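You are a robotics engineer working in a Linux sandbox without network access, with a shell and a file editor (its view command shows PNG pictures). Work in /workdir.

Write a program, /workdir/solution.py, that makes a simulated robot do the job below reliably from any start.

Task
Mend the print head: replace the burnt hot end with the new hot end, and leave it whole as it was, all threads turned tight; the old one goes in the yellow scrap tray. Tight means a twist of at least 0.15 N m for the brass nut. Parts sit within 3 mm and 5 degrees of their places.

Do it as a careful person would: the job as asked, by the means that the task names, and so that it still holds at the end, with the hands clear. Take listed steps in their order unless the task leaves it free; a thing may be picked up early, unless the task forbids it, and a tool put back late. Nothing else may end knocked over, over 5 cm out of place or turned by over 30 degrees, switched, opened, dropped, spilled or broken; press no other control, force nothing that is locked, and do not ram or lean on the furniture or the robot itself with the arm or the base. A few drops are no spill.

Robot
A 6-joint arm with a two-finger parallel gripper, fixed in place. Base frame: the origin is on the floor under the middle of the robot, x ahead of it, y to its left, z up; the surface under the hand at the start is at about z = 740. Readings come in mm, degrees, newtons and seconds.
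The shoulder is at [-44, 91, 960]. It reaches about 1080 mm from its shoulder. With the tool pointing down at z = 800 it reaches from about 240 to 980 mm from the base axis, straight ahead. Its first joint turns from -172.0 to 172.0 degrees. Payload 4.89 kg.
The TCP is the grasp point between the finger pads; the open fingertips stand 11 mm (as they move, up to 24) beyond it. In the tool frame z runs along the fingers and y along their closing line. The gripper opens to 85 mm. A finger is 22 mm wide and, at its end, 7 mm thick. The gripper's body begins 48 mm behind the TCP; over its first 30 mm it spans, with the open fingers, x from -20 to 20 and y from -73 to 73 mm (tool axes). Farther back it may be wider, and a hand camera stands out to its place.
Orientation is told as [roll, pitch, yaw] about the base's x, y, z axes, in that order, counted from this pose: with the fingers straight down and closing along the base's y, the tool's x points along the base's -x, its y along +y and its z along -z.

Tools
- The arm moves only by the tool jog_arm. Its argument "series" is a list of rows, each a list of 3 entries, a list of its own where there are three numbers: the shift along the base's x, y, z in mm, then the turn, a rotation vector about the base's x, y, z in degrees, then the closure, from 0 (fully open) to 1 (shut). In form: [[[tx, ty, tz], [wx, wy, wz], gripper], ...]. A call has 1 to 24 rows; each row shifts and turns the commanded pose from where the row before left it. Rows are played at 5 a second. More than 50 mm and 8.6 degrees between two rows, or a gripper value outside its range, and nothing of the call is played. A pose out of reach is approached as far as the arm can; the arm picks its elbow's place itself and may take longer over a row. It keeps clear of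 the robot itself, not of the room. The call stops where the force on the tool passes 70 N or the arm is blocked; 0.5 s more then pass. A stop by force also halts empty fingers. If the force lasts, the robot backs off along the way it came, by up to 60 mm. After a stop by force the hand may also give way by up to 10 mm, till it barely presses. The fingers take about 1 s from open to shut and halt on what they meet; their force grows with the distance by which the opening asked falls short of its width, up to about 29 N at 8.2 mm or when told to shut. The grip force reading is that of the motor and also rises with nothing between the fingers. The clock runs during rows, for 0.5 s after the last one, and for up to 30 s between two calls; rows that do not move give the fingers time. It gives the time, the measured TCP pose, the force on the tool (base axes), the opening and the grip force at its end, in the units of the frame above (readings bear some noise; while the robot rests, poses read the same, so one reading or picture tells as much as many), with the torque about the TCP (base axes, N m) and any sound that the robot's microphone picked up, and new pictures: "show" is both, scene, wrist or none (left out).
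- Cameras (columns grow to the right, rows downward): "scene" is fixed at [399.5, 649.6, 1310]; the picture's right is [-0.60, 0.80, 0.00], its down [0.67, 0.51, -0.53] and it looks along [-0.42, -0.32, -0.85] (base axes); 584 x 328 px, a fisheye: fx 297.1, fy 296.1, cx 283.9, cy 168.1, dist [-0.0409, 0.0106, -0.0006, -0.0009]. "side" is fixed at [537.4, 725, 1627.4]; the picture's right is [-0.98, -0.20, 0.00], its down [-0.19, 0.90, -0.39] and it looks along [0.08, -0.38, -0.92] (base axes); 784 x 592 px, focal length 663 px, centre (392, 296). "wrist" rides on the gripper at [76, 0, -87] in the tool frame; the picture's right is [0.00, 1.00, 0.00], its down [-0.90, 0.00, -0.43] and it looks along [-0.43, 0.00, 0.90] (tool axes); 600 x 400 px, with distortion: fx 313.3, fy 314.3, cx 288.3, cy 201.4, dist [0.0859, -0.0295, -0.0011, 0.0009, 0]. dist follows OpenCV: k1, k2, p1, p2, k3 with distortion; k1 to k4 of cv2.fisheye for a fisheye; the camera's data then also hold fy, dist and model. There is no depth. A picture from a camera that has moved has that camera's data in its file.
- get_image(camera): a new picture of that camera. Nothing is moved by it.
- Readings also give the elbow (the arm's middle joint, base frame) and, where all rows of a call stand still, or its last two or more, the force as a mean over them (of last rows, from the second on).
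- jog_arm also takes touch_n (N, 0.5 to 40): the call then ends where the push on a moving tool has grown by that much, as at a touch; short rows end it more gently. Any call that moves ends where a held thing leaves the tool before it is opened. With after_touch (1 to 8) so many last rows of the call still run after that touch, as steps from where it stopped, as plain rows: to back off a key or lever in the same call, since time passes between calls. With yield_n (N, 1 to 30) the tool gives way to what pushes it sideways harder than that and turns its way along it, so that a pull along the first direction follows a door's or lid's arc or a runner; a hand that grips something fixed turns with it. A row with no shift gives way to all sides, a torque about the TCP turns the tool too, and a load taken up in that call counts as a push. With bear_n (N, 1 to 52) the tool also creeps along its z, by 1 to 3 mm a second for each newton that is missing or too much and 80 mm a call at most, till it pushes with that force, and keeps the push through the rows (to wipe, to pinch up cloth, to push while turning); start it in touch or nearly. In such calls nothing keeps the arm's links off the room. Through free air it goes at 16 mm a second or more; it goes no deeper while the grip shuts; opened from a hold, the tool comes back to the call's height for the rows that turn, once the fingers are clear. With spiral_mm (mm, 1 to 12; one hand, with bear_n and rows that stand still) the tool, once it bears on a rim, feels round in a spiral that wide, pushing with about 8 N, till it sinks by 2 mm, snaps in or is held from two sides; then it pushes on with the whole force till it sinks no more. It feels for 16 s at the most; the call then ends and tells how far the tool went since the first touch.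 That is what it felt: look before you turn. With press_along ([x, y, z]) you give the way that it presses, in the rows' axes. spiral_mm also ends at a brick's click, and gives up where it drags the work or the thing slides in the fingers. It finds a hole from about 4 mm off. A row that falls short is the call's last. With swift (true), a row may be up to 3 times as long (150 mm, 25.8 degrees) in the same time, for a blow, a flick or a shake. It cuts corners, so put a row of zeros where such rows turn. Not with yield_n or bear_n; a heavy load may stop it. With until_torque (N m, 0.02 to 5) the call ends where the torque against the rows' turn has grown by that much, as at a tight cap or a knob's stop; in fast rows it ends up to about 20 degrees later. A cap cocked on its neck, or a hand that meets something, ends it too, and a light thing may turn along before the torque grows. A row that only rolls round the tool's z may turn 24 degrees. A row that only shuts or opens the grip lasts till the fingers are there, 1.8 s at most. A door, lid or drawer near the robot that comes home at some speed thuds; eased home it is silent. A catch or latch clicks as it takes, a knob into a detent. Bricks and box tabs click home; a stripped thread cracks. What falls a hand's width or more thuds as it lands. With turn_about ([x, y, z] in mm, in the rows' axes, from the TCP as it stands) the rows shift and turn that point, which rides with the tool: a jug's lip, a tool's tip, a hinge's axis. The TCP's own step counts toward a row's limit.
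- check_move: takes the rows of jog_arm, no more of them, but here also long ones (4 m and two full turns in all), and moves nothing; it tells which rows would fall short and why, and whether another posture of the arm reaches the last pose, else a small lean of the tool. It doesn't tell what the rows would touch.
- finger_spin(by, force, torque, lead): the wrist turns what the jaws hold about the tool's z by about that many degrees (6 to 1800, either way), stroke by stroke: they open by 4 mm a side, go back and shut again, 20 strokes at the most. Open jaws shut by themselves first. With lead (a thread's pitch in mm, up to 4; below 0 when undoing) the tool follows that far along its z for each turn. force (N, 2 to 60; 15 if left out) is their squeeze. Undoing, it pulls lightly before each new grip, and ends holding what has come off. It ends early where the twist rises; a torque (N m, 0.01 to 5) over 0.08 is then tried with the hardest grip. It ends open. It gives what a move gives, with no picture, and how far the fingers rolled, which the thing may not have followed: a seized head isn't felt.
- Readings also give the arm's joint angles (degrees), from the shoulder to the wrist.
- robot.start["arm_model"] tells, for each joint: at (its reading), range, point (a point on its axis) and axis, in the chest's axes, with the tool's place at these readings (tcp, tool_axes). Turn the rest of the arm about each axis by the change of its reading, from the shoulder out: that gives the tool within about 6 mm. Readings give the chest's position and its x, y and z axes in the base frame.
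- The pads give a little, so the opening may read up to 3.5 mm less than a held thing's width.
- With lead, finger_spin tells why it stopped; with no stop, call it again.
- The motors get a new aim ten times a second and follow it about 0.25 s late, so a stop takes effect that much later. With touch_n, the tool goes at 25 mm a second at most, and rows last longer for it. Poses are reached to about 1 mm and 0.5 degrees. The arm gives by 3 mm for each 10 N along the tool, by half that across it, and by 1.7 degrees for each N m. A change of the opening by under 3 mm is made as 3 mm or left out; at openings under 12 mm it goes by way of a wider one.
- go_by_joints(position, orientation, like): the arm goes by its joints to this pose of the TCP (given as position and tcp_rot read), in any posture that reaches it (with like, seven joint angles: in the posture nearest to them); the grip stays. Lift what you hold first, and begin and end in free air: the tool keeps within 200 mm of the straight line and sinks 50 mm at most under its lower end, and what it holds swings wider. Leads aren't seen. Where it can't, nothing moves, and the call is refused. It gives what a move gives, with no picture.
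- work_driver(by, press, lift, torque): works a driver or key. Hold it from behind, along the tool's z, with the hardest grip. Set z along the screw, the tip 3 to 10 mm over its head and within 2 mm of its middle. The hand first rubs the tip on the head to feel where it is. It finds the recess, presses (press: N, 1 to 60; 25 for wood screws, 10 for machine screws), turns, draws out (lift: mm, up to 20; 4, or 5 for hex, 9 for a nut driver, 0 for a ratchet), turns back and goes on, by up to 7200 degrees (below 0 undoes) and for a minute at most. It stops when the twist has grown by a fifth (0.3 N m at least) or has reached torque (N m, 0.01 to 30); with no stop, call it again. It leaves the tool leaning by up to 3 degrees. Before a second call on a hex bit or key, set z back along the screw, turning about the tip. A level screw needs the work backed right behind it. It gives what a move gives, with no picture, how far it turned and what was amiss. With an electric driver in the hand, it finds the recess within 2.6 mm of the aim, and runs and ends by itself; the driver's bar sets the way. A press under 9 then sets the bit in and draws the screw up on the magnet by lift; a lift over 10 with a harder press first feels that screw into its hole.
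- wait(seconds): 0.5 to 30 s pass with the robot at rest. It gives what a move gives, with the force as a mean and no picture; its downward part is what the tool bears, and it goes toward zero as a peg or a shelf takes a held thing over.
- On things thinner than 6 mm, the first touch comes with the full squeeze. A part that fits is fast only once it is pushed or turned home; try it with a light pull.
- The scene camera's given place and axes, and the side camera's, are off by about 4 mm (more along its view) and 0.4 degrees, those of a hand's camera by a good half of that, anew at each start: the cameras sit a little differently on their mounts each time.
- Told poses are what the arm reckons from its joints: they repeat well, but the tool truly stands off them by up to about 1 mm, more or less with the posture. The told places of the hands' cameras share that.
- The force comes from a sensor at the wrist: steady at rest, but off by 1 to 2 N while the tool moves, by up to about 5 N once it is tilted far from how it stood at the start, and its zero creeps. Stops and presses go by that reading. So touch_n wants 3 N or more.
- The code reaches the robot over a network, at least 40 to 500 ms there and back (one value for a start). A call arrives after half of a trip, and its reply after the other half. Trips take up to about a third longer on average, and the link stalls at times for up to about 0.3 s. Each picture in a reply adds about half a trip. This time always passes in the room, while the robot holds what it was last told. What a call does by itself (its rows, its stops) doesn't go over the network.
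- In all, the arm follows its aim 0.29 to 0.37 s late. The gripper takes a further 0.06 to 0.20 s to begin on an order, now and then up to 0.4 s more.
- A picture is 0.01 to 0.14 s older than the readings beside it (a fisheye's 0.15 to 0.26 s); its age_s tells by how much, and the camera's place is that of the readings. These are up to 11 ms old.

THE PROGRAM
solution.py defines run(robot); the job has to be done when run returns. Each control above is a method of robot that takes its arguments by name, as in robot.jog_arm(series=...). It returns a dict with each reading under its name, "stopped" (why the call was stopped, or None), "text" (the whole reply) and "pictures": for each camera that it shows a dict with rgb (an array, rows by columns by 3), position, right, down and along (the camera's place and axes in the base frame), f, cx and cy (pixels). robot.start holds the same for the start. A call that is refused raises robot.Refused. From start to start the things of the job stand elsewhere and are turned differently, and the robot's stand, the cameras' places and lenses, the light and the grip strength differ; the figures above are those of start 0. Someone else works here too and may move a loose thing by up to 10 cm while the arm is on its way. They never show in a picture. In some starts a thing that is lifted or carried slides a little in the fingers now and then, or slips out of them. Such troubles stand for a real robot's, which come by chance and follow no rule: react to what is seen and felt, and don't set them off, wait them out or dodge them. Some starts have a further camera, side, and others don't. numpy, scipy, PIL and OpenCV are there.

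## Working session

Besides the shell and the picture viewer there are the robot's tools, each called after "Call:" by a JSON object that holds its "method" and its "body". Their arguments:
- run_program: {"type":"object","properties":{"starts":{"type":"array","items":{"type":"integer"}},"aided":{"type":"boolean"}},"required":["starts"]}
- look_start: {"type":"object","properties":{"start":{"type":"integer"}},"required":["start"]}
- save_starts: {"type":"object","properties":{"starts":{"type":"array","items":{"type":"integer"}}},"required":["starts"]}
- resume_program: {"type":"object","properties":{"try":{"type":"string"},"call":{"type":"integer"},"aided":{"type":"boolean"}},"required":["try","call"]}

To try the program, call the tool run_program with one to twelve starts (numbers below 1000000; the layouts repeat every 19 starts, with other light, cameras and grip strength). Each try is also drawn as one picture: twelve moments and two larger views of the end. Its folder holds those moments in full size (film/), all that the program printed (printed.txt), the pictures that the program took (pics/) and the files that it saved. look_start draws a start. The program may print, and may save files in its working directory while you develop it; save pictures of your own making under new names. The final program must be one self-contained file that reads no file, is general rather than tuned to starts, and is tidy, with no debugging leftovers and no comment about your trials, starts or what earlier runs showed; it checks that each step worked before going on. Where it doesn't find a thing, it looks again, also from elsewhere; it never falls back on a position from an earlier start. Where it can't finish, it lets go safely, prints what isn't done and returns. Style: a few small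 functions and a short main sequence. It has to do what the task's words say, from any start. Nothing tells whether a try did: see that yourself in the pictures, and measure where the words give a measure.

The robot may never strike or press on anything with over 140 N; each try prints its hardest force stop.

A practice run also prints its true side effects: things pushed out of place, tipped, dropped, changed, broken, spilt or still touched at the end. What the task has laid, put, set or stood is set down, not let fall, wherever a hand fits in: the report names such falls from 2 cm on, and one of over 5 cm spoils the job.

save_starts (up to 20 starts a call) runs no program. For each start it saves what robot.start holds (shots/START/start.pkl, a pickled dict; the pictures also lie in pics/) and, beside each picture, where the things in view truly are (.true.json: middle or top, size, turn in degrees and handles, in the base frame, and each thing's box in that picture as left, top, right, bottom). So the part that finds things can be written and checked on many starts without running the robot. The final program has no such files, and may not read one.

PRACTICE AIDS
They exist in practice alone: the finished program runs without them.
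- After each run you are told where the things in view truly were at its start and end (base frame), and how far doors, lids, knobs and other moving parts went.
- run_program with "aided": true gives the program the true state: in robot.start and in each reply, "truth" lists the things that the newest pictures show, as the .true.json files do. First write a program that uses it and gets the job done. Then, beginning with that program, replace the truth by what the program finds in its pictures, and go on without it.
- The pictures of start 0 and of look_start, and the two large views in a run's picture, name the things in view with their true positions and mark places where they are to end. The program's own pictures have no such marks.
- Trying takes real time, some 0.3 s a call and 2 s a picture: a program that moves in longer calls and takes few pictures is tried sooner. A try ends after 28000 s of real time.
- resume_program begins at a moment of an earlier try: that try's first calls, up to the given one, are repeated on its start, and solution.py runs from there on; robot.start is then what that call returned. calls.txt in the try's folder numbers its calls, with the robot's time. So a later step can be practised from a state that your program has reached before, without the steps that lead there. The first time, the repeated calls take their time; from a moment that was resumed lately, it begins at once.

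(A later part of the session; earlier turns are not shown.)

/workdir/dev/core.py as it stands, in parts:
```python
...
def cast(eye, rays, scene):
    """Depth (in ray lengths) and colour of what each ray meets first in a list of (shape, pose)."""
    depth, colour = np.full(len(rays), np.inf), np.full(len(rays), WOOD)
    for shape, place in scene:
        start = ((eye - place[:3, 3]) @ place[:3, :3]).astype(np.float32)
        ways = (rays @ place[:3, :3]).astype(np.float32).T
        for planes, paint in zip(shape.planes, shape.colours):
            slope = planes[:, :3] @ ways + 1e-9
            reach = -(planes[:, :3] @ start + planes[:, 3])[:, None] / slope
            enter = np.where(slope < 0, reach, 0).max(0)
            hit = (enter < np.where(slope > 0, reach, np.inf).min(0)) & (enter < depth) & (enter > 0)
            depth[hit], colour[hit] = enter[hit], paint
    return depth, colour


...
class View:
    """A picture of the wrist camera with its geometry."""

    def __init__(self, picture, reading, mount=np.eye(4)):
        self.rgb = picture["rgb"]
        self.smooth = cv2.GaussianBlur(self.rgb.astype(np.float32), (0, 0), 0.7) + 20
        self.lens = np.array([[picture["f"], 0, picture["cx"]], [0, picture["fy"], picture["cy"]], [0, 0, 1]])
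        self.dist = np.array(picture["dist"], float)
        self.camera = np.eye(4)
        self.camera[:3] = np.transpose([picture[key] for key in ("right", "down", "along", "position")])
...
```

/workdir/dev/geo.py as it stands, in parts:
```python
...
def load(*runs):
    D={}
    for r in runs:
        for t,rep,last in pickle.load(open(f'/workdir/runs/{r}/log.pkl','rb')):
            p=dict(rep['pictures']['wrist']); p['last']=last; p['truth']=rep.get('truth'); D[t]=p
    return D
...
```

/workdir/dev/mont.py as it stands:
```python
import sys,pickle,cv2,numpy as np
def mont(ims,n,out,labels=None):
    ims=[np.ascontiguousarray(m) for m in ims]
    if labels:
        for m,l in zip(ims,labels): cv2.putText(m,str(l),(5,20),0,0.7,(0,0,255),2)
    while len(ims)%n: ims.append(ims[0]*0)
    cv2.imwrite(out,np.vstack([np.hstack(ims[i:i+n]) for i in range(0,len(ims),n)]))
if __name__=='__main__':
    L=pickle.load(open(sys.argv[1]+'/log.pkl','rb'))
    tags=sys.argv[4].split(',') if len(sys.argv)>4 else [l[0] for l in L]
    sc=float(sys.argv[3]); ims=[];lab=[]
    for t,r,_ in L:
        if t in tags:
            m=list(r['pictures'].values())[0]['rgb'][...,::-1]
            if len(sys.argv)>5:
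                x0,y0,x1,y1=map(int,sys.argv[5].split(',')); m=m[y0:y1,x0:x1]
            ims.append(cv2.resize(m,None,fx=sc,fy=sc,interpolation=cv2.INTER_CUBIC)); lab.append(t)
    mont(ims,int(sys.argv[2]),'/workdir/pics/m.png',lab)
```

```bash
cd /workdir/dev; cat > /tmp/e.py <<'E'
import json,glob,pickle,numpy as np
for i in range(19):
    T={}
    for f in glob.glob(f'/workdir/shots/{i}/pics/*.true.json'):
        for t in json.load(open(f))['things']:
            if 'centre' in t: T[t['name']]=t
    s=pickle.load(open(f'/workdir/shots/{i}/start.pkl','rb'))
    L=T.get('leaflet'); out=[]
    if L:
        a=np.radians(L['yaw']); u=np.array([np.cos(a),np.sin(a)]); n=np.array([u[1],-u[0]])
        for k in ('fan shroud','brass nut','new hot end','yellow scrap tray'):
            if k in T: d=np.array(T[k]['centre'][:2])-L['centre'][:2]; out.append((k[:5],int(d@u),int(d@n-96)))
    H=T.get('fan shroud',{}).get('centre')
    print(i,s['chest position'],s['tcp_rot'],H,out,[ (k[:5],int(np.linalg.norm(np.subtract(T[k]['centre'],H)[:2]))) for k in ('spares tray','yellow scrap tray') if k in T and H])
E
python3 /tmp/e.py; grep -n "check_move\|spin" -A1 ../runs/006_start0/calls.txt | tail -12 | cut -c1-400; tail -12 ../runs/006_start0/printed.txt | cut -c1-600
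```

```text
0 [0.0, -0.1, 960.2] [0.0, 0.0, 0.0] [575.0, 334.0, 795.0] [('fan s', -21, 136), ('brass', 16, 156), ('new h', -219, 168), ('yello', 191, 208)] [('yello', 224)]
1 [-0.1, 0.0, 959.9] [0.2, 0.1, 0.1] [539.0, 488.0, 795.0] [('fan s', -33, 174), ('brass', 8, 164), ('new h', -207, 177)] [('spare', 175)]
2 [0.1, 0.2, 960.2] [0.0, 0.0, 0.0] [585.0, 563.0, 795.0] [] []
3 [0.0, 0.1, 959.9] [0.0, 0.0, 0.0] [626.0, 422.0, 795.0] [('fan s', -47, 152), ('brass', -7, 169), ('new h', -217, 199), ('yello', 175, 185)] [('spare', 178), ('yello', 225)]
4 [-0.0, 0.2, 960.0] [0.2, 0.0, -0.1] [668.0, 453.0, 795.0] [('fan s', -25, 207), ('brass', 16, 200), ('new h', -196, 232), ('yello', 207, 192)] [('yello', 234)]
5 [0.0, 0.1, 960.1] [0.1, -0.1, -0.1] [629.0, 564.0, 795.0] [('fan s', 8, 288), ('brass', 43, 264), ('new h', -202, 164)] [('spare', 238)]
6 [0.1, -0.0, 959.9] [0.0, 0.0, 0.0] [644.0, 508.0, 795.0] [('fan s', 43, 282), ('brass', 85, 283), ('new h', -171, 213)] []
7 [0.1, 0.1, 960.0] [0.0, 0.0, 0.0] [457.0, 488.0, 795.0] [('fan s', 19, 172), ('brass', 60, 184), ('new h', -163, 216)] [('spare', 192)]
8 [0.2, 0.1, 960.1] [-0.1, 0.1, 0.0] [631.0, 399.0, 795.0] [('fan s', 6, 126), ('brass', 40, 101), ('new h', -195, 199), ('yello', 188, 171)] [('yello', 187)]
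9 [0.1, 0.0, 959.9] [0.0, 0.0, 0.0] [651.0, 519.0, 795.0] [] [('yello', 240)]
10 [0.0, -0.0, 960.0] [0.0, 0.1, -0.1] [654.0, 426.0, 795.0] [('fan s', 21, 195), ('brass', 59, 174), ('new h', -182, 173)] []
11 [-0.1, -0.0, 960.0] [0.0, 0.0, 0.2] [700.0, 639.0, 795.0] [('fan s', -38, 291), ('brass', 4, 293), ('new h', -197, 141)] []
12 [-0.0, -0.0, 960.3] [0.0, -0.1, -0.1] [555.0, 446.0, 795.0] [('fan s', -44, 139), ('brass', -9, 164), ('new h', -234, 141)] [('spare', 189)]
13 [-0.2, 0.2, 959.9] [0.0, 0.0, 0.1] [543.0, 371.0, 795.0] [] []
14 [-0.1, 0.1, 959.9] [0.0, 0.0, 0.1] [571.0, 426.0, 795.0] [('fan s', -7, 148), ('brass', 33, 162), ('new h', -225, 165), ('yello', 177, 162)] [('yello', 184)]
15 [0.1, -0.0, 960.1] [0.0, 0.0, 0.1] [614.0, 573.0, 795.0] [('fan s', -12, 171), ('brass', 29, 171), ('new h', -215, 206), ('yello', 165, 145)] [('yello', 180)]
16 [0.1, 0.1, 959.9] [0.0, 0.0, 0.0] [516.0, 479.0, 795.0] [('fan s', -12, 144), ('brass', 29, 133), ('new h', -186, 186)] [('spare', 181)]
17 [0.1, 0.0, 960.0] [-0.1, 0.0, 0.1] [616.0, 438.0, 795.0] [('fan s', -14, 132), ('brass', 28, 126), ('new h', -209, 154), ('yello', 188, 181)] [('yello', 208)]
18 [0.0, 0.2, 959.8] [0.0, 0.1, 0.1] [611.0, 520.0, 795.0] [('fan s', 37, 278), ('brass', 76, 259), ('new h', -156, 150), ('yello', 220, 161)] [('spare', 227), ('yello', 216)]
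66-66 272.1 s get_image
67:67 281.2 s finger_spin
68-68 281.3 s get_image
--
224:224 500.4 s finger_spin
225-225 500.5 s get_image
226:226 553.3 s finger_spin
227-227 553.3 s get_image
228:228 605.9 s finger_spin
229-229 605.9 s get_image
230:230 632.1 s finger_spin
231-231 632.1 s get_image
hardest press of base, trunk or arm so far: 57 N
fingers rolled: 720.0
strokes: 5
     TRUE {'name': 'brass nut', 'centre': [561.0, 375.0, 820.0], 'yaw': 132.0, 'tilt': 0, 'foot_top_z': [813.0, 827.0]}
spin t 632.1 p [561.3, 375.2, 840.6] rot [-1.0, -1.1, -72.6] F [-0.1, -0.1, 0.2] T [-0.01, -0.01, 0.02] w 35.5 ff 0.0 stop the twist at the wrist rose to the torque asked for
[('fingers rolled', 188.0), ('strokes', 3)] 0]]
hardest press of base, trunk or arm so far: 57 N
fingers rolled: 188.0
strokes: 3
stopped: the twist at the wrist rose to the torque asked for
     TRUE {'name': 'brass nut', 'centre': [561.0, 375.0, 819.0], 'yaw': -94.0, 'tilt': 0, 'foot_top_z': [812.0, 826.0]}
go t 633.3 p [561.4, 375.1, 920.5] rot [-0.9, -1.1, -72.6] F [0.1, 0.3, -0.6] T [-0.06, 0.01, 0.01] w 40.3 ff 0.1 stop None
```

```bash
cd /workdir/dev/src; cat > a_shapes.py <<'E'
"""Replace the burnt hot end of a print head with the new one.

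The wrist camera finds every part by fitting a solid model to the picture's edges; the fingers
move each part with guarded approaches, and each step is checked before the next begins.
Lengths are in mm, angles in degrees, poses are 4 x 4 matrices in the base frame.
"""
from dataclasses import dataclass

import cv2
import numpy as np
from scipy.spatial import ConvexHull
from scipy.spatial.transform import Rotation


class Failure(Exception):
    """The job cannot go on."""


# ---------------------------------------------------------------- poses

def pose(position=(0, 0, 0), yaw=0.0, pitch=0.0, roll=0.0):
    matrix = np.eye(4)
    matrix[:3, :3] = Rotation.from_euler("xyz", [roll, pitch, yaw], degrees=True).as_matrix()
    matrix[:3, 3] = position
    return matrix


DOWN = pose(pitch=180)
inverse = np.linalg.inv


def nudge(step):
    """A small move, given as three shifts and three turns."""
    return pose(step[:3], step[5], step[4], step[3])


def raised(matrix, height):
    return pose((0, 0, height)) @ matrix


def apply(matrix, points):
    return np.asarray(points, float) @ matrix[:3, :3].T + matrix[:3, 3]


def unit(vectors):
    return vectors / (np.linalg.norm(vectors, axis=-1, keepdims=True) + 1e-9)


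def heading(matrix):
    return np.degrees(np.arctan2(-matrix[0, 1], matrix[1, 1]))


def wrapped(angle, period=360):
    return (angle + period / 2) % period - period / 2


def turn_between(start, end):
    return Rotation.from_matrix(end[:3, :3] @ start[:3, :3].T).as_rotvec(degrees=True)


def gap(first, second, axes=3):
    return np.linalg.norm((first - second)[:axes, 3])


# ---------------------------------------------------------------- models of the things

COLOURS = {
    "wood": (205, 170, 120), "finger": (58, 54, 49), "grey": (84, 85, 86), "black": (26, 25, 25),
    "red": (135, 38, 41), "steel": (150, 147, 141), "dark": (52, 49, 47), "brass": (155, 118, 42),
    "bore": (47, 33, 16), "blue": (60, 115, 195), "fins": (115, 113, 108), "burnt": (46, 37, 31),
    "white": (215, 212, 202), "yellow": (220, 170, 20),
}
WOOD, FINGER = 0, 1
BLACK_LEVEL = 20.0
PAINTS = np.array(list(COLOURS.values())) + BLACK_LEVEL
OPPONENTS = np.array([[0.2, 0.2, 0.2], [1, -1, 0], [0.5, 0.5, -1]]).T
TONES = np.log(PAINTS) @ OPPONENTS


def post(x, y, radius, zs, sides=16):
    return [(x + radius * np.cos(a), y + radius * np.sin(a), z)
            for a in np.arange(sides) * 2 * np.pi / sides for z in zs]


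def rod(xs, radius, z=0.0):
    return [(x, y, z + h) for y, h, x in post(0, 0, radius, xs)]


def box(xs, ys, zs, corner=0.0):
    if not corner:
        return [(x, y, z) for x in xs for y in ys for z in zs]
    return [point for x in (xs[0] + corner, xs[1] - corner) for y in (ys[0] + corner, ys[1] - corner)
            for point in post(x, y, corner, zs, 12)]


class Shape:
    """A rigid thing made of convex solids, each given as its colour and its corners."""

    def __init__(self, *solids):
        self.colours = np.array([list(COLOURS).index(colour) for colour, _ in solids])
        self.corners = np.vstack([corners for _, corners in solids])
        self.planes, edges = [], []
        for colour, (_, corners) in zip(self.colours, solids):
            hull = ConvexHull(corners)
            self.planes.append(np.unique(hull.equations.round(5), axis=0).astype(np.float32))
            for (i, k), j in np.ndenumerate(hull.neighbors):
                if i < j and hull.equations[i, :3] @ hull.equations[j, :3] < 0.9999:
                    edges.append((hull.points[np.delete(hull.simplices[i], k)], hull.equations[[i, j]], colour))
        self.ends, self.faces, self.edge_colours = (np.array(column) for column in zip(*edges))

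    def outline(self, eye, spacing):
        """Points on the solids' contours as seen from eye, with their outward directions and colours."""
        facing = self.faces @ np.append(eye, 1) > 0
        edges = np.flatnonzero(facing[:, 0] != facing[:, 1])
        along = self.ends[edges, 1] - self.ends[edges, 0]
        lengths = np.linalg.norm(along, axis=1)
        marks = np.arange(spacing / 2, lengths.sum() - 1e-6, spacing)
        which = np.searchsorted(lengths.cumsum(), marks)
        edges, along = edges[which], along[which]
        points = self.ends[edges, 1] - unit(along) * (lengths.cumsum()[which] - marks)[:, None]
        outward = unit(np.cross(along, points - eye))
        outward *= np.sign((outward * self.faces[edges, :, :3].sum(1)).sum(1))[:, None]
        return points, outward, self.edge_colours[edges]


def hot_end(neck, fins, block):
    return Shape((neck, rod((-26.4, -22.6), 8)), (neck, rod((-22.6, -16.3), 6.3)), (neck, rod((-16.3, -13), 8)),
                 (fins, rod((-13, 13.2), 11.2)), (block, box((16.8, 26.8), (-7.7, 7.7), (-10.3, 10.3))))


def tip_length(width):
    """How far the fingertips stand beyond the TCP at this opening."""
    return float(np.interp(width, [0, 12, 25, 35, 42, 59, 72, 85], [23.7, 24.1, 23.7, 23, 22, 19.1, 15.5, 10.6]))


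def fingers(width):
    """The gripper at this opening, in the tool frame."""
    tip, solids = tip_length(width), []
    for side in (-1, 1):
        def across(*offsets):
            return [side * (width / 2 + offset) for offset in offsets]
        solids += [box((-11, 11), across(0, 8), (tip - 39, tip)),
                   box((-7, 7), across(5, 13), (tip - 9, tip - 6)) + box((-12, 12), across(2, 20), (tip - 58, tip - 44)),
                   box((-15, 15), across(10, 36), (tip - 58, tip - 50)) + box((-19, 19), (side * 10, side * 70), (-80, -65))]
    return Shape(*[("finger", solid) for solid in solids])


# The head's origin lies on the table midway between its posts; x points to the nozzle, y to the nut.
HEAD = Shape(
    ("grey", box((-79.6, 55.2), (-72.3, 72.3), (0, 13.1))),
    ("black", box((-76.9, 32.6), (-55.7, 55.7), (27.7, 32.1))),
    ("red", box((-33.5, 29.4), (-51.7, 51.7), (32.1, 36.4))),
    ("steel", box((-75.7, -40.7), (-17.6, 17.6), (32.1, 39.1), 3)),
    ("black", box((-75.2, -41.2), (-17.1, 17.1), (39.1, 53.3), 3)),
    ("steel", box((-75.7, -40.7), (-17.6, 17.6), (53.3, 55.3), 3)),
    *[("dark", post(x, y, 2.3, (55.3, 57.4), 8)) for x in (-71.4, -45.2) for y in (-13.1, 13.1)],
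    *[("steel", post(-55.4, y, 3.8, (32.1, 34.9), 8)) for y in (-40.4, 40.4)],
    ("white", rod((-40.7, -29.7), 2.1, 47)),
    *[("red", post(0, y, 6.9, (36.4, 66.6))) for y in (-43.1, 43.1)],
    ("steel", post(0, -43.1, 2.8, (66.6, 75.9), 8)),
    ("steel", post(0, 43.1, 2.8, (66.6, 80.2), 8)))
SHROUD = Shape(
    ("dark", box((-21, 21), (-21, 21), (20.2, 33))),
    ("dark", box((-10.9, 10.9), (-54.1, 54.1), (28.3, 33))),
    *[("dark", box((-12.8, 12.8), (side * 18.3, side * 21), (0, 20.2))) for side in (-1, 1)])
NUT = Shape(("brass", post(0, 0, 12.4, (4.2, 14), 20)), ("bore", post(0, 0, 3.2, (0, 14.05), 12)))
NEW = hot_end("steel", "fins", "blue")
BURNT = hot_end("burnt", "burnt", "burnt")
SCRAP_TRAY = Shape(("yellow", box((-65, 65), (-57.5, 57.5), (0, 25), 14)))
SPARES_TRAY = Shape(("white", box((-65, 65), (-57.5, 57.5), (0, 4), 14)))
E
cat > b_vision.py <<'E'


# ---------------------------------------------------------------- seeing

def cast(eye, rays, scene):
    """Depth (in ray lengths) and colour of what each ray meets first in a list of (shape, pose)."""
    depth, colour = np.full(len(rays), np.inf), np.full(len(rays), WOOD)
    for shape, place in scene:
        start = apply(inverse(place), eye).astype(np.float32)
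        ways = (rays @ place[:3, :3]).astype(np.float32).T
        for planes, paint in zip(shape.planes, shape.colours):
            slope = planes[:, :3] @ ways
            slope[slope == 0] = 1e-9
            reach = -(planes[:, :3] @ start + planes[:, 3])[:, None] / slope
            enter = np.where(slope < 0, reach, 0).max(0)
            hit = (enter < np.where(slope > 0, reach, np.inf).min(0)) & (enter < depth) & (enter > 0)
            depth[hit], colour[hit] = enter[hit], paint
    return depth, colour


def from_above(points, scene):
    """Height and colour of the uppermost thing over each of these (x, y) points."""
    eye = np.append(np.mean(points, 0), 9000)
    depth, colour = cast(eye, np.column_stack([points, np.zeros(len(points))]) - eye, scene)
    return 9000 * (1 - depth), colour


def grid(xs, ys):
    return np.stack(np.meshgrid(xs, ys), -1)


def likeness(tones, colour):
    """How much pixels look like a colour, from 0 to 1."""
    tolerance = np.append(0.24, 0.1 + 0.22 * np.abs(TONES[colour, 1:]))
    return np.exp(-0.5 * (((tones - TONES[colour]) / tolerance) ** 2).sum(-1)).astype(np.float32)


def white_balance(rgb):
    """Gains that give the table, which fills most of a picture from high up, its model colour."""
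    pixels = rgb[:len(rgb) * 3 // 5].reshape(-1, 3) + BLACK_LEVEL
    woody = likeness(np.log(pixels) @ OPPONENTS, WOOD)
    return PAINTS[WOOD] / np.median(pixels[woody > 0.3 * np.percentile(woody, 90)], 0)


class View:
    """A picture of the wrist camera with its geometry."""

    def __init__(self, picture, tool, width, mount, gains):
        self.image = ((cv2.GaussianBlur(picture["rgb"].astype(np.float32), (0, 0), 0.7) + BLACK_LEVEL)
                      * np.float32(gains))
        self.lens = np.array([[picture["f"], 0, picture["cx"]], [0, picture["fy"], picture["cy"]], [0, 0, 1]])
        self.dist = np.array(picture["dist"], float)
        self.camera = np.eye(4)
        self.camera[:3] = np.transpose([picture[key] for key in ("right", "down", "along", "position")])
        self.camera = self.camera @ mount
        self.tool = tool
        self.hand = (fingers(width), tool)

    @property
    def eye(self):
        return self.camera[:3, 3]

    def project(self, points):
        local = apply(inverse(self.camera), points)
        x, y = np.moveaxis(np.clip(local[..., :2] / np.maximum(local[..., 2:], 1), -1.2, 1.2), -1, 0)
        k1, k2, p1, p2, k3 = self.dist
        rr = x * x + y * y
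        gain = 1 + rr * (k1 + rr * (k2 + rr * k3))
        bent = np.stack([x * gain + 2 * p1 * x * y + p2 * (rr + 2 * x * x),
                         y * gain + 2 * p2 * x * y + p1 * (rr + 2 * y * y)], -1)
        return bent * self.lens.diagonal()[:2] + self.lens[:2, 2]

    def rays(self, pixels):
        flat = cv2.undistortPoints(np.reshape(pixels, (-1, 1, 2)).astype(float), self.lens, self.dist)[:, 0]
        return np.column_stack([flat, np.ones(len(flat))]) @ self.camera[:3, :3].T

    def inside(self, pixels):
        return ((pixels >= 2) & (pixels < np.array(self.image.shape[1::-1]) - 3)).all(-1)

    def sample(self, pixels):
        return cv2.remap(self.image, pixels.astype(np.float32), None, cv2.INTER_LINEAR,
                         borderMode=cv2.BORDER_REPLICATE)

    def flatten(self, points, z):
        """The picture's tones at a grid of (x, y) points on a level plane, and which of them are in sight."""
        points = np.dstack([points, np.full(points.shape[:2], z)])
        pixels = self.project(points)
        seen = self.inside(pixels)
        seen[seen] = cast(self.eye, points[seen] - self.eye, [self.hand])[1] != FINGER
        return np.log(self.sample(pixels)) @ OPPONENTS, seen


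def edges_of(view, shape, place, scene, reach):
    """A shape's visible contour: points, normals in the picture, and the offsets and strengths of edges nearby."""
    eye = apply(inverse(place), view.eye)
    pixel = np.linalg.norm(eye) / view.lens[0, 0]
    points, outward, colour = shape.outline(eye, 3 * pixel)
    inner, outer = (apply(place, points + side * 1.5 * pixel * outward) for side in (-1, 1))
    depth, seen = cast(view.eye, np.vstack([inner, outer]) - view.eye, [(shape, place), view.hand] + scene)
    (depth_in, depth_out), (seen_in, seen_out) = np.split(depth, 2), np.split(seen, 2)
    step = 2 * (PAINTS[seen_out] - PAINTS[seen_in]) / (PAINTS[seen_out] + PAINTS[seen_in]) @ OPPONENTS
    contrast = np.linalg.norm(step, axis=1)
    centre = view.project(apply(place, points))
    keep = ((seen_in == colour) & (depth_in > 0.95) & (depth_out > 0.995) & (seen_out != FINGER)
            & (contrast > 0.3) & view.inside(centre))
    if keep.sum() < 12:
        return None
    normal = unit(view.project(outer) - view.project(inner))[keep]
    offsets = np.arange(-reach - 1.5, reach + 1.6, 0.5)
    line = view.sample(centre[keep, None] + offsets[:, None] * normal[:, None])
    change = (line[:, 4:] - line[:, :-4]) / line.mean(1, keepdims=True) @ OPPONENTS
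    rise = (change * unit(step[keep])[:, None]).sum(-1) / contrast[keep, None]
    before, here, after = rise[:, :-2], rise[:, 1:-1], rise[:, 2:]
    peak = (here > before) & (here >= after) & (here > 0)
    spots = offsets[3:-3] + 0.25 * peak * (before - after) / np.minimum(before + after - 2 * here, -1e-6)
    return points[keep], normal, spots, peak * np.minimum(2 * here, 1) ** 2


def slopes_of(view, place, points, normals):
    """How far contour points move across the contour for each small move of the thing, then of the camera."""
    moves = [nudge(step) for step in 0.01 * np.eye(6)]
    places = [place @ move for move in moves] + [view.camera @ inverse(view.camera @ move) @ place for move in moves]
    start = view.project(apply(place, points))
    return np.transpose([((view.project(apply(moved, points)) - start) * normals).sum(1) / 0.01 for moved in places])


def align(slopes, spots, strengths, spread, so_far, reach):
    """The step in the unknowns that brings contour points onto edges, and the share of points that find one."""
    step = np.zeros(len(spread))
    for blur in np.geomspace(reach / 2, 0.7, 12):
        votes = strengths * np.exp(-0.5 * ((spots - (slopes @ step)[:, None]) / blur) ** 2)
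        support = votes.sum(1) / (votes.sum(1) + 0.1)
        aims = (votes * spots).sum(1) / (votes.sum(1) + 1e-9)
        weighted = slopes.T * support / (2 * blur) ** 2
        step = np.linalg.solve(weighted @ slopes + np.diag(spread ** -2.0), weighted @ aims - so_far / spread ** 2)
    return step, support.mean()


def fit(views, shape, place, scene, spread, reaches=(12, 6, 3)):
    """Refine a pose on the edges; spread tells how far each of its six values may be off.

    With six more values the camera's place on its mount is refined too.
    Returns the pose, the support that it has in the edges and the correction of the mount.
    """
    spread = np.maximum(np.append(spread, np.zeros(12 - len(spread))), 1e-3)
    total, mount, support = np.zeros(12), np.eye(4), 0.0
    for reach in reaches:
        found = [(view, edges_of(view, shape, place, scene, reach)) for view in views]
        found = [(slopes_of(view, place, *edges[:2]), *edges[2:]) for view, edges in found if edges]
        if not found:
            return place, 0.0, mount
        step, support = align(*(np.vstack(column) for column in zip(*found)), spread, total, reach)
        total, place, mount = total + step, place @ nudge(step[:6]), mount @ nudge(step[6:])
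        for view in views:
            view.camera = view.camera @ nudge(step[6:])
    return place, support, mount


def colour_match(view, shape, place, scene):
    """How well the picture shows the shape's main colours where they should be, from 0 to 1."""
    corners = view.project(apply(place, shape.corners))
    pixels = grid(*np.linspace(corners.min(0), corners.max(0), 36).T).reshape(-1, 2)
    rays = view.rays(pixels)
    depth, colour = cast(view.eye, rays, [(shape, place)])
    seen = (depth < cast(view.eye, rays, [view.hand] + scene)[0]) & view.inside(pixels)
    if seen.sum() < 0.3 * np.isfinite(depth).sum() + 1:
        return 0.0
    tones = np.log(view.sample(pixels[None]))[0] @ OPPONENTS
    return min(likeness(tones[seen & (colour == c)], c).mean() for c in main_colours(colour[seen]))


def main_colours(colours):
    return [c for c in np.unique(colours) if c != WOOD and (colours == c).sum() > 0.1 * (colours != WOOD).sum()]


def candidates(view, shape, rest, period, count=4):
    """Level poses at which the picture resembles the shape, which lies like rest but for its place and heading."""
    corners = apply(rest, shape.corners)
    z = np.percentile(corners[:, 2], 60)
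    cell = (view.eye[2] - z) / 130
    ahead = view.camera[:3, 2]
    middle = (view.eye + ahead * (z - view.eye[2]) / ahead[2])[:2]
    points = grid(*[np.arange(-170, 171) * cell] * 2) + middle
    tones, seen = view.flatten(points, z)
    half = int(np.linalg.norm(corners[:, :2], axis=1).max() / cell) + 5
    plan = from_above(grid(*[np.arange(-half, half + 1) * cell] * 2).reshape(-1, 2), [(shape, rest)])[1]
    plan = plan.reshape(2 * half + 1, -1)
    ring = (cv2.dilate(np.uint8(plan != WOOD), np.ones((9, 9))) > 0) & (plan == WOOD)
    yaws = np.arange(0, period, 12)
    scores = np.ones((len(yaws), *seen.shape), np.float32)
    for colour in main_colours(plan):
        pattern = np.float32((plan == colour) / (plan == colour).sum() - 0.7 * ring / ring.sum())
        alike = likeness(tones, colour) * seen
        for score, yaw in zip(scores, yaws):
            turned = cv2.warpAffine(pattern, cv2.getRotationMatrix2D((half, half), -float(yaw), 1), pattern.shape)
            score *= np.maximum(cv2.filter2D(alike, -1, turned, borderType=cv2.BORDER_CONSTANT), 0.01)
    for _ in range(count):
        k, row, column = np.unravel_index(scores.argmax(), scores.shape)
        yield pose((*points[row, column], 0), yaws[k]) @ rest
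        near = np.linalg.norm(points - points[row, column], axis=-1) < half * cell * 0.6
        scores[np.ix_(np.abs(wrapped(yaws - yaws[k], period)) < 40, np.arange(len(near)))] *= ~near
E
cat > /workdir/dev/t_detect.py <<'E'
import sys,time,pickle
from geo import load,mont
exec(open('/workdir/dev/src/a_shapes.py').read()+open('/workdir/dev/src/b_vision.py').read())
np.set_printoptions(precision=2,suppress=True,linewidth=200)
def tool_pose(r):
    a,b,c=r['tcp_rot']; return pose(r['position'],c,b,a)@DOWN
def V(p,mount=np.eye(4),gains=np.ones(3)): return View(p,tool_pose(p['last']),p['last']['width'],mount,gains)
if __name__=='__main__':
  for i in range(20,32):
    D=load(f'007_start{i}'); T={}
    for p in D.values():
        for t in p['truth']:
            if 'centre' in t: T[t['name']]=t
    g=white_balance(D['survey']['rgb']); out=f'{i}'
    for tag,name,shape,z,per,off in (('survey','fan shroud',HEAD,740,360,0),('survey','yellow scrap tray',SCRAP_TRAY,740,180,0),('survey','spares tray',SPARES_TRAY,740,180,0),('survey','new hot end',NEW,755,360,-4),('new900','new hot end',NEW,755,360,-4)):
        v=V(D[tag],gains=g); t=T[name]; X=pose(t['centre'][:2]+[z],t['yaw']-90)@pose((off,0,0)); t0=time.time(); R=[]
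        for c in candidates(v,shape,pose((0,0,z)),per):
            p,s,_=fit([v],shape,c,[],[15,15,3,0,0,10]); R.append((gap(p,X,2),abs(wrapped(heading(p)-heading(X),per)),s,colour_match(v,shape,p,[])))
        R=np.array(R); ok=(R[:,0]<10)&(R[:,1]<10)
        good=R[ok][R[ok,2].argmax()] if ok.any() else np.zeros(4); bad=R[~ok][(R[~ok,2]*R[~ok,3]).argmax()] if (~ok).any() else np.zeros(4)
        out+=f' | {name[:5]} #{ok.argmax() if ok.any() else "X"} {good[0]:.1f} {good[2]:.2f},{good[3]:.2f} v {bad[2]:.2f},{bad[3]:.2f}'
    print(out,f'{time.time()-t0:.1f}s')
E
cd /workdir/dev; python3 t_detect.py
```

```text
20 | fan s #0 5.0 0.70,0.40 v 0.37,0.17 | yello #X 0.0 0.00,0.00 v 0.70,0.71 | spare #0 4.3 0.90,0.78 v 0.28,0.64 | new h #0 4.3 0.41,0.43 v 0.18,0.42 | new h #0 4.8 0.33,0.62 v 0.18,0.52 0.7s
21 | fan s #0 3.1 0.67,0.39 v 0.35,0.22 | yello #0 9.9 0.58,0.70 v 0.36,0.63 | spare #0 1.4 0.89,0.78 v 0.42,0.71 | new h #0 1.0 0.47,0.34 v 0.17,0.28 | new h #0 1.5 0.32,0.64 v 0.15,0.40 1.0s
22 | fan s #0 2.4 0.69,0.39 v 0.33,0.25 | yello #0 6.5 0.67,0.75 v 0.41,0.67 | spare #0 0.2 0.83,0.79 v 0.44,0.72 | new h #0 5.9 0.38,0.27 v 0.21,0.34 | new h #0 1.3 0.30,0.62 v 0.34,0.37 0.7s
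23 | fan s #0 4.5 0.66,0.36 v 0.36,0.23 | yello #0 8.5 0.71,0.72 v 0.33,0.66 | spare #0 3.3 0.87,0.80 v 0.31,0.76 | new h #0 6.3 0.40,0.30 v 0.19,0.30 | new h #0 3.1 0.30,0.57 v 0.28,0.23 0.7s
24 | fan s #0 1.9 0.72,0.39 v 0.36,0.27 | yello #0 7.7 0.75,0.77 v 0.35,0.69 | spare #0 0.6 0.90,0.88 v 0.44,0.80 | new h #0 1.4 0.48,0.50 v 0.41,0.38 | new h #0 1.5 0.39,0.71 v 0.32,0.46 0.9s
25 | fan s #X 0.0 0.00,0.00 v 0.36,0.40 | yello #0 7.9 0.78,0.77 v 0.41,0.69 | spare #0 2.9 0.88,0.79 v 0.42,0.72 | new h #0 2.3 0.39,0.34 v 0.20,0.36 | new h #0 2.8 0.35,0.62 v 0.30,0.23 0.7s
26 | fan s #0 0.9 0.67,0.34 v 0.30,0.24 | yello #0 1.3 0.46,0.71 v 0.33,0.66 | spare #0 1.6 0.89,0.88 v 0.42,0.80 | new h #0 0.8 0.37,0.35 v 0.29,0.26 | new h #0 1.8 0.28,0.62 v 0.12,0.42 0.9s
27 | fan s #0 2.4 0.65,0.28 v 0.25,0.21 | yello #0 5.9 0.80,0.74 v 0.37,0.65 | spare #0 0.5 0.87,0.76 v 0.49,0.70 | new h #0 5.2 0.39,0.29 v 0.35,0.26 | new h #0 1.7 0.32,0.67 v 0.31,0.28 0.8s
28 | fan s #0 2.2 0.74,0.34 v 0.34,0.22 | yello #0 5.9 0.66,0.77 v 0.35,0.69 | spare #0 2.5 0.89,0.84 v 0.34,0.67 | new h #0 3.5 0.42,0.35 v 0.32,0.27 | new h #0 2.3 0.34,0.65 v 0.25,0.44 0.9s
29 | fan s #0 2.7 0.69,0.26 v 0.29,0.17 | yello #0 1.5 0.67,0.66 v 0.36,0.61 | spare #0 2.3 0.86,0.80 v 0.43,0.73 | new h #0 1.3 0.45,0.26 v 0.15,0.31 | new h #0 1.2 0.35,0.51 v 0.27,0.27 0.7s
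30 | fan s #0 4.3 0.72,0.50 v 0.40,0.23 | yello #0 6.5 0.71,0.75 v 0.40,0.67 | spare #0 5.3 0.90,0.82 v 0.42,0.73 | new h #0 3.9 0.52,0.47 v 0.18,0.48 | new h #0 3.4 0.35,0.72 v 0.19,0.47 0.8s
31 | fan s #0 1.2 0.73,0.35 v 0.33,0.28 | yello #0 8.1 0.74,0.74 v 0.20,0.68 | spare #0 2.5 0.89,0.83 v 0.42,0.76 | new h #0 2.1 0.49,0.46 v 0.35,0.24 | new h #0 1.3 0.41,0.65 v 0.38,0.28 0.8s
```

```bash
cd /workdir/dev; cat > ov.py <<'E'
from t_detect import *
def overlay(v,scene,scale=2,crop=None,hand=True,size=None):
    m=np.clip(v.image[...,::-1]-20,0,255); m=cv2.resize((255*(m/255.)**0.7).astype(np.uint8),None,fx=scale,fy=scale,interpolation=cv2.INTER_CUBIC)
    def dot(uv,c):
        for u in (uv+0.5)*scale-0.5: cv2.circle(m,(int(u[0]*16),int(u[1]*16)),12,c,-1,cv2.LINE_AA,4)
    for i,(s,p) in enumerate(scene):
        e=edges_of(v,s,p,scene[:i]+scene[i+1:],3)
        if e is None: continue
        uv=v.project(apply(p,e[0])); good=(e[3]*(abs(e[2])<1)).max(1)>0.15
        dot(uv[good],(0,255,0)); dot(uv[~good],(255,0,255))
    if hand:
        s,p=v.hand; pts,_,_=s.outline(apply(np.linalg.inv(p),v.eye),2); dot(v.project(apply(p,pts)),(255,255,0))
    if size:
        s,p=scene[0]; c=v.project(apply(p,s.corners.mean(0))).astype(int); x=np.clip(c[0]-size//2,0,600-size); y=np.clip(c[1]-size//2,0,400-size); crop=(x,y,x+size,y+size)
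    if crop: m=m[crop[1]*scale:crop[3]*scale,crop[0]*scale:crop[2]*scale]
    return m
E
cat > /tmp/f.py <<'E'
import sys; sys.path.insert(0,'/workdir/dev')
from ov import *
P,M=pickle.load(open('PM.pkl','rb')); ims=[]
for i in (20,25,26):
    D=load(f'007_start{i}'); T={}
    for p in D.values():
        for t in p['truth']:
            if 'centre' in t: T[t['name']]=t
    g=white_balance(D['survey']['rgb'])
    for tag,name,shape,z,per,off in (('survey','fan shroud',HEAD,740,360,0),('survey','yellow scrap tray',SCRAP_TRAY,740,180,0),('new900','new hot end',NEW,755,360,-4),('new815','new hot end',NEW,755,360,-4)):
        v=V(D[tag],M[i],gains=g); t=T[name]; X=pose(t['centre'][:2]+[z],t['yaw']-90)@pose((off,0,0))
        ims.append(overlay(v,[(shape,X)]+([(SPARES_TRAY,pose(T['spares tray']['centre'][:2]+[740],T['spares tray']['yaw']-90))] if shape is NEW else []),3,size=160))
mont(ims,4,'/workdir/pics/m.png')
E
python3 /tmp/f.py
```

```text
(no output)
```

View /workdir/pics/m.png

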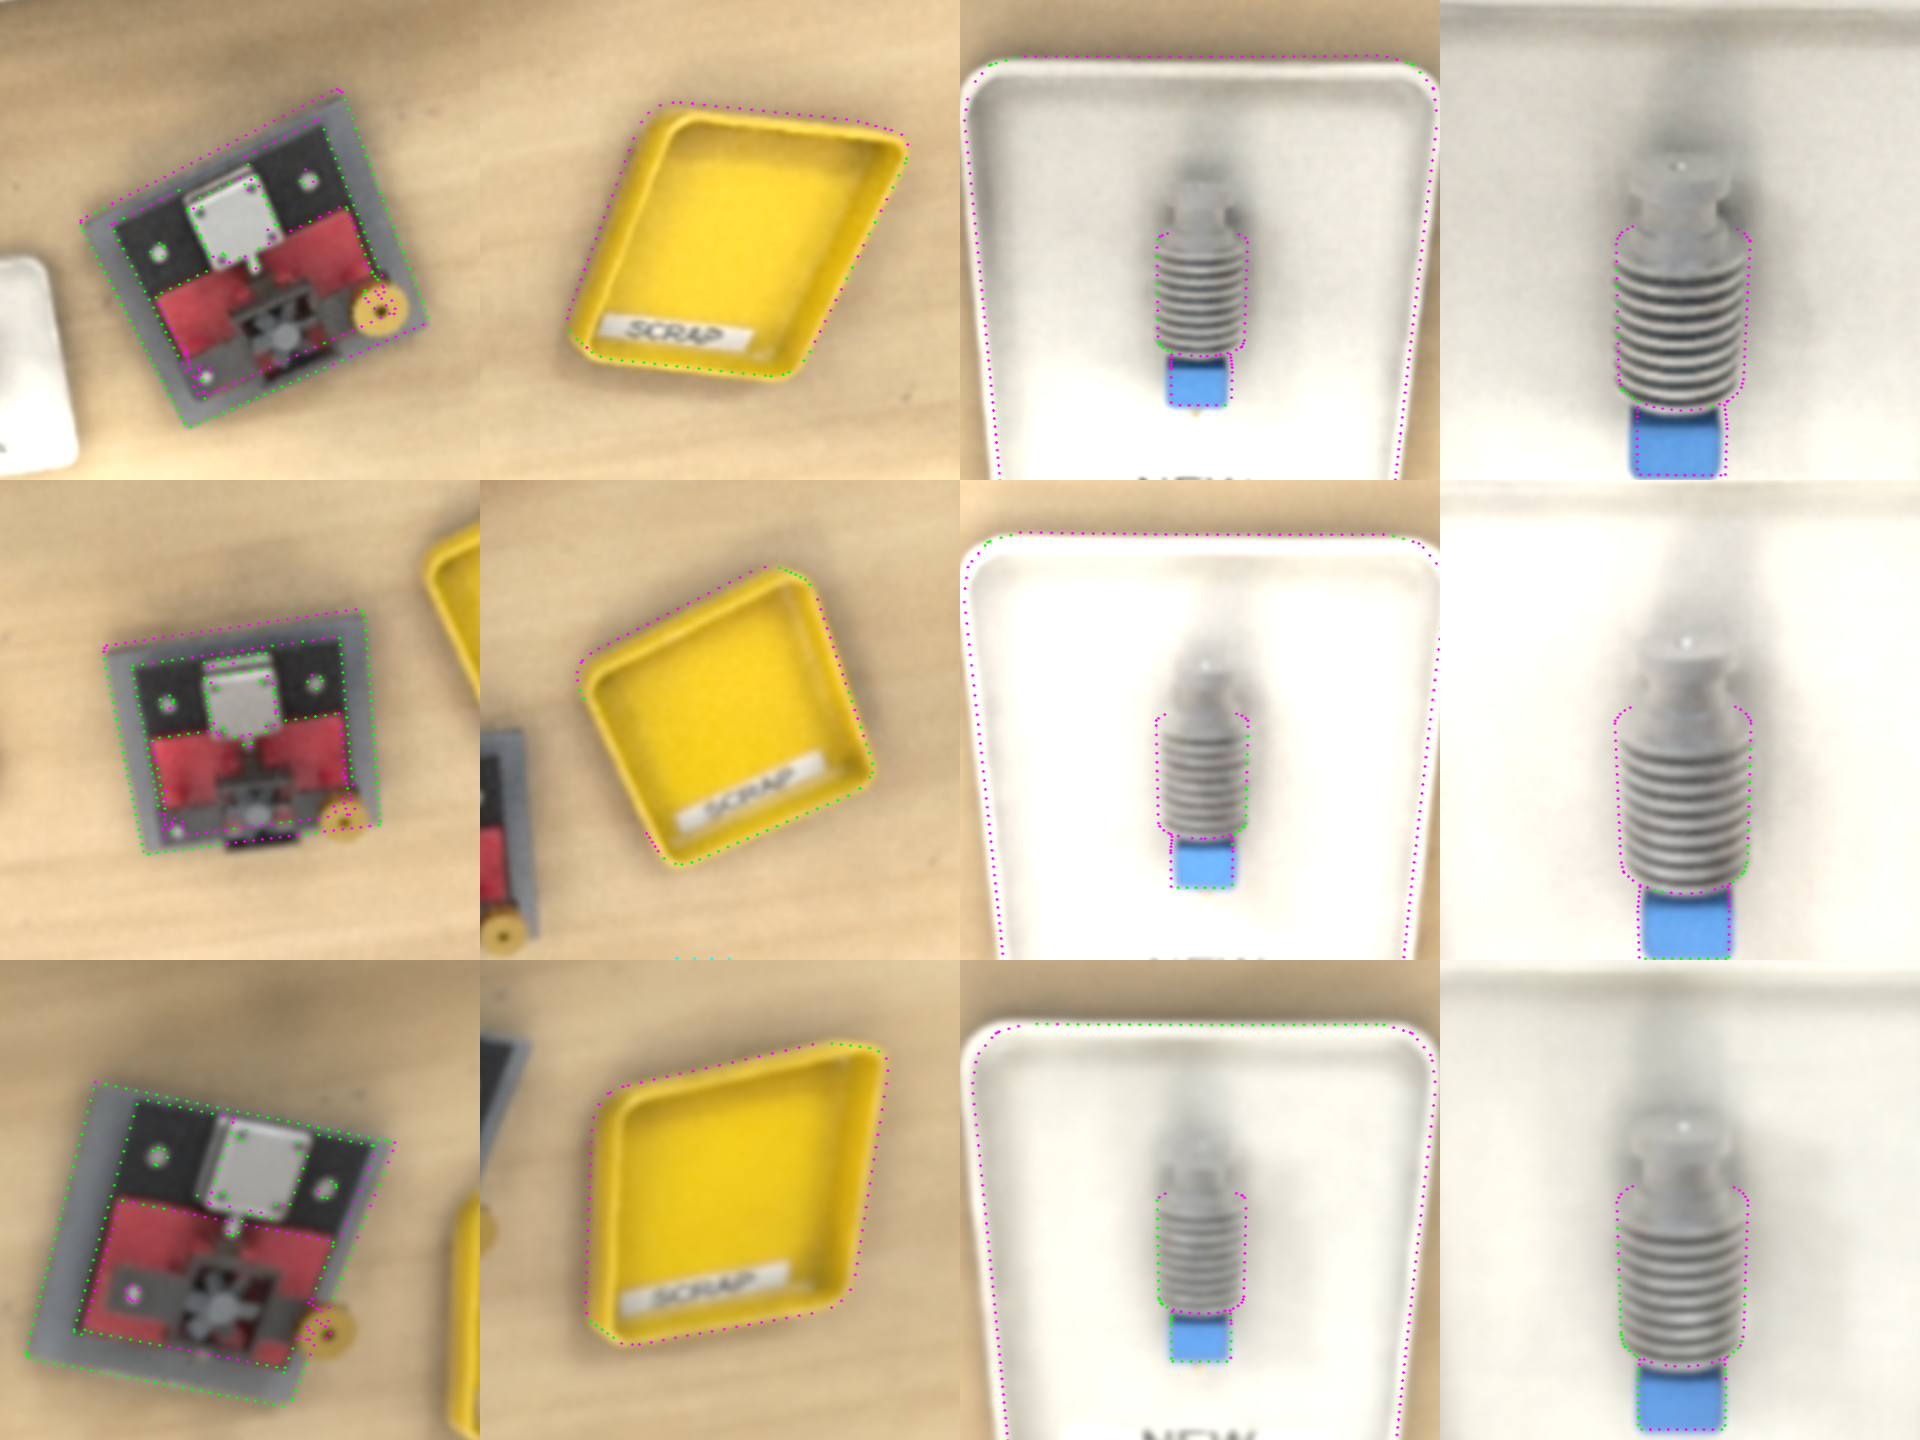

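```bash
cd /workdir/dev/src; python3 - <<'E'
s=open('a_shapes.py').read()
s=s.replace('''SCRAP_TRAY = Shape(("yellow", box((-65, 65), (-57.5, 57.5), (0, 25), 14)))
SPARES_TRAY = Shape(("white", box((-65, 65), (-57.5, 57.5), (0, 4), 14)))
''','''SCRAP_TRAY = tray("yellow", 25)
SPARES_TRAY = tray("white", 12)
''')
s=s.replace('''def tip_length''','''def tray(colour, height):
    rim, foot = box((-65, 65), (-57.5, 57.5), [height], 12), box((-62, 62), (-54.5, 54.5), [0], 12)
    walls = [[point for point in rim + foot if side * point[axis] > limit]
             for axis, limit in ((0, 58), (1, 51)) for side in (-1, 1)]
    return Shape(*[(colour, solid) for solid in walls + [foot + box((-62, 62), (-54.5, 54.5), [4], 12)]])


def tip_length''')
open('a_shapes.py','w').write(s)
s=open('b_vision.py').read()
a=s.index('def candidates')
s=s[:a]+'''def candidates(view, shape, rest, period, count=3):
    """Scores and poses at which the picture resembles the shape, lying like rest but for its place and heading."""
    corners = apply(rest, shape.corners)
    cell = (view.eye[2] - corners[:, 2].mean()) / 130
    ahead = view.camera[:3, 2]
    points = grid(*[np.arange(-170, 171) * cell] * 2) + (view.eye - ahead * 130 * cell / ahead[2])[:2]
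    half = int(np.linalg.norm(corners[:, :2], axis=1).max() / cell) + 5
    patch = grid(*[np.arange(-half, half + 1) * cell] * 2)
    heights, plan = (layer.reshape(patch.shape[:2]) for layer in from_above(patch.reshape(-1, 2), [(shape, rest)]))
    ring = (cv2.dilate(np.uint8(plan != WOOD), np.ones((9, 9))) > 0) & (plan == WOOD)
    yaws, colours = np.arange(0, period, 12), main_colours(plan)
    scores = np.ones((len(yaws), *points.shape[:2]), np.float32)
    for colour in colours:
        tones, seen = view.flatten(points, np.median(heights[plan == colour]))
        alike = likeness(tones, colour) * seen
        pattern = np.float32((plan == colour) / (plan == colour).sum() - 0.7 * ring / ring.sum())
        for score, yaw in zip(scores, yaws):
            turned = cv2.warpAffine(pattern, cv2.getRotationMatrix2D((half, half), -float(yaw), 1), pattern.shape)
            score *= np.maximum(cv2.filter2D(alike, -1, turned, borderType=cv2.BORDER_CONSTANT), 0.01)
    for _ in range(count):
        k, row, column = best = np.unravel_index(scores.argmax(), scores.shape)
        yield scores[best] ** (1 / len(colours)), pose((*points[row, column], 0), yaws[k]) @ rest
        near = np.linalg.norm(points - points[row, column], axis=-1) < half * cell * 0.6
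        scores[np.abs(wrapped(yaws - yaws[k], period)) < 40] *= ~near
'''
s=s.replace("> 0.1 * (colours != WOOD).sum()]","> 0.055 * (colours != WOOD).sum()]")
open('b_vision.py','w').write(s)
s=open('../t_detect.py').read()
s=s.replace("for c in cand","for k,c in cand").replace("colour_match(v,shape,p,[])))","colour_match(v,shape,p,[]),k))").replace("np.zeros(4)","np.zeros(5)").replace("{good[3]:.2f} v","{good[3]:.2f},{good[4]:.2f} v").replace("{bad[3]:.2f}'","{bad[3]:.2f},{bad[4]:.2f}'").replace("{name[:5]} ","").replace("R[~ok,2]*R[~ok,3]","R[~ok,2]*R[~ok,3]*R[~ok,4]").replace("R[:,0]<10","R[:,0]<12")
s=s.replace("print(out,","print(out.replace('0.','.'),")
open('../t_detect.py','w').write(s)
E
cd ..; python3 t_detect.py
```

```text
20 | #0 5.0 .71,.40,.46 v .24,.03,.24 | #0 7.2 .73,.73,.64 v .46,.65,.61 | #0 6.4 .88,.78,.69 v .54,.70,.60 | #0 4.3 .41,.43,.54 v .19,.42,.41 | #0 4.5 .31,.64,.55 v .18,.52,.35 0.9s
21 | #0 3.1 .66,.39,.45 v .24,.13,.22 | #0 8.8 .76,.72,.61 v .43,.62,.58 | #0 1.2 .87,.77,.69 v .54,.71,.60 | #0 .9 .46,.34,.51 v .13,.29,.28 | #0 1.4 .32,.64,.57 v .14,.46,.28 1.0s
22 | #0 2.4 .69,.39,.44 v .11,.16,.21 | #0 2.8 .76,.76,.69 v .46,.67,.59 | #0 1.9 .83,.79,.70 v .57,.71,.61 | #0 6.1 .38,.27,.49 v .21,.35,.37 | #0 1.2 .28,.62,.54 v .34,.37,.26 1.0s
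23 | #0 4.5 .65,.36,.44 v .10,.17,.20 | #0 7.0 .70,.73,.66 v .38,.66,.58 | #0 5.6 .87,.80,.67 v .62,.74,.59 | #0 6.4 .40,.30,.52 v .20,.30,.27 | #0 3.2 .30,.57,.57 v .30,.23,.20 0.9s
24 | #0 1.9 .71,.39,.41 v .26,.15,.22 | #0 3.2 .81,.78,.69 v .51,.69,.62 | #0 3.0 .90,.88,.79 v .56,.79,.68 | #0 1.3 .48,.50,.59 v .42,.38,.35 | #0 1.3 .38,.70,.53 v .35,.47,.37 0.9s
25 | #0 2.0 .65,.44,.47 v .23,.06,.25 | #0 3.5 .75,.78,.69 v .45,.69,.62 | #0 2.1 .88,.79,.72 v .55,.70,.61 | #0 2.2 .39,.34,.54 v .20,.36,.32 | #0 2.7 .35,.62,.58 v .30,.23,.22 0.9s
26 | #0 .9 .66,.34,.45 v .30,.16,.23 | #0 4.0 .71,.74,.68 v .42,.65,.61 | #0 3.3 .90,.87,.79 v .48,.79,.67 | #0 .8 .38,.35,.47 v .29,.26,.23 | #0 1.7 .28,.64,.59 v .25,.28,.21 1.1s
27 | #0 2.4 .65,.28,.42 v .30,.16,.20 | #0 3.3 .81,.75,.68 v .49,.67,.59 | #0 3.1 .76,.75,.57 v .58,.68,.50 | #0 5.4 .39,.29,.54 v .19,.31,.30 | #0 1.8 .32,.67,.56 v .36,.28,.25 1.4s
28 | #0 2.2 .74,.34,.43 v .35,.18,.25 | #0 4.5 .80,.79,.71 v .49,.69,.63 | #0 5.0 .88,.84,.74 v .54,.75,.65 | #0 3.6 .43,.35,.48 v .30,.27,.37 | #0 2.4 .34,.63,.49 v .25,.44,.42 1.0s
29 | #0 2.7 .69,.26,.38 v .29,.16,.23 | #0 2.3 .73,.67,.61 v .40,.61,.52 | #0 .3 .84,.79,.69 v .56,.70,.63 | #0 1.3 .45,.26,.49 v .27,.20,.26 | #0 1.2 .35,.51,.52 v .21,.29,.27 1.0s
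30 | #0 4.4 .73,.50,.47 v .29,.03,.25 | #0 2.2 .82,.76,.66 v .50,.67,.61 | #0 6.2 .89,.81,.73 v .56,.73,.62 | #0 4.0 .52,.47,.59 v .20,.48,.32 | #0 3.4 .35,.72,.53 v .16,.54,.29 1.0s
31 | #0 1.2 .73,.35,.47 v .33,.21,.25 | #0 3.5 .80,.76,.68 v .49,.68,.62 | #0 4.2 .88,.83,.74 v .54,.75,.63 | #0 2.2 .50,.46,.57 v .18,.47,.29 | #0 1.2 .41,.65,.55 v .37,.28,.24 1.0s
```

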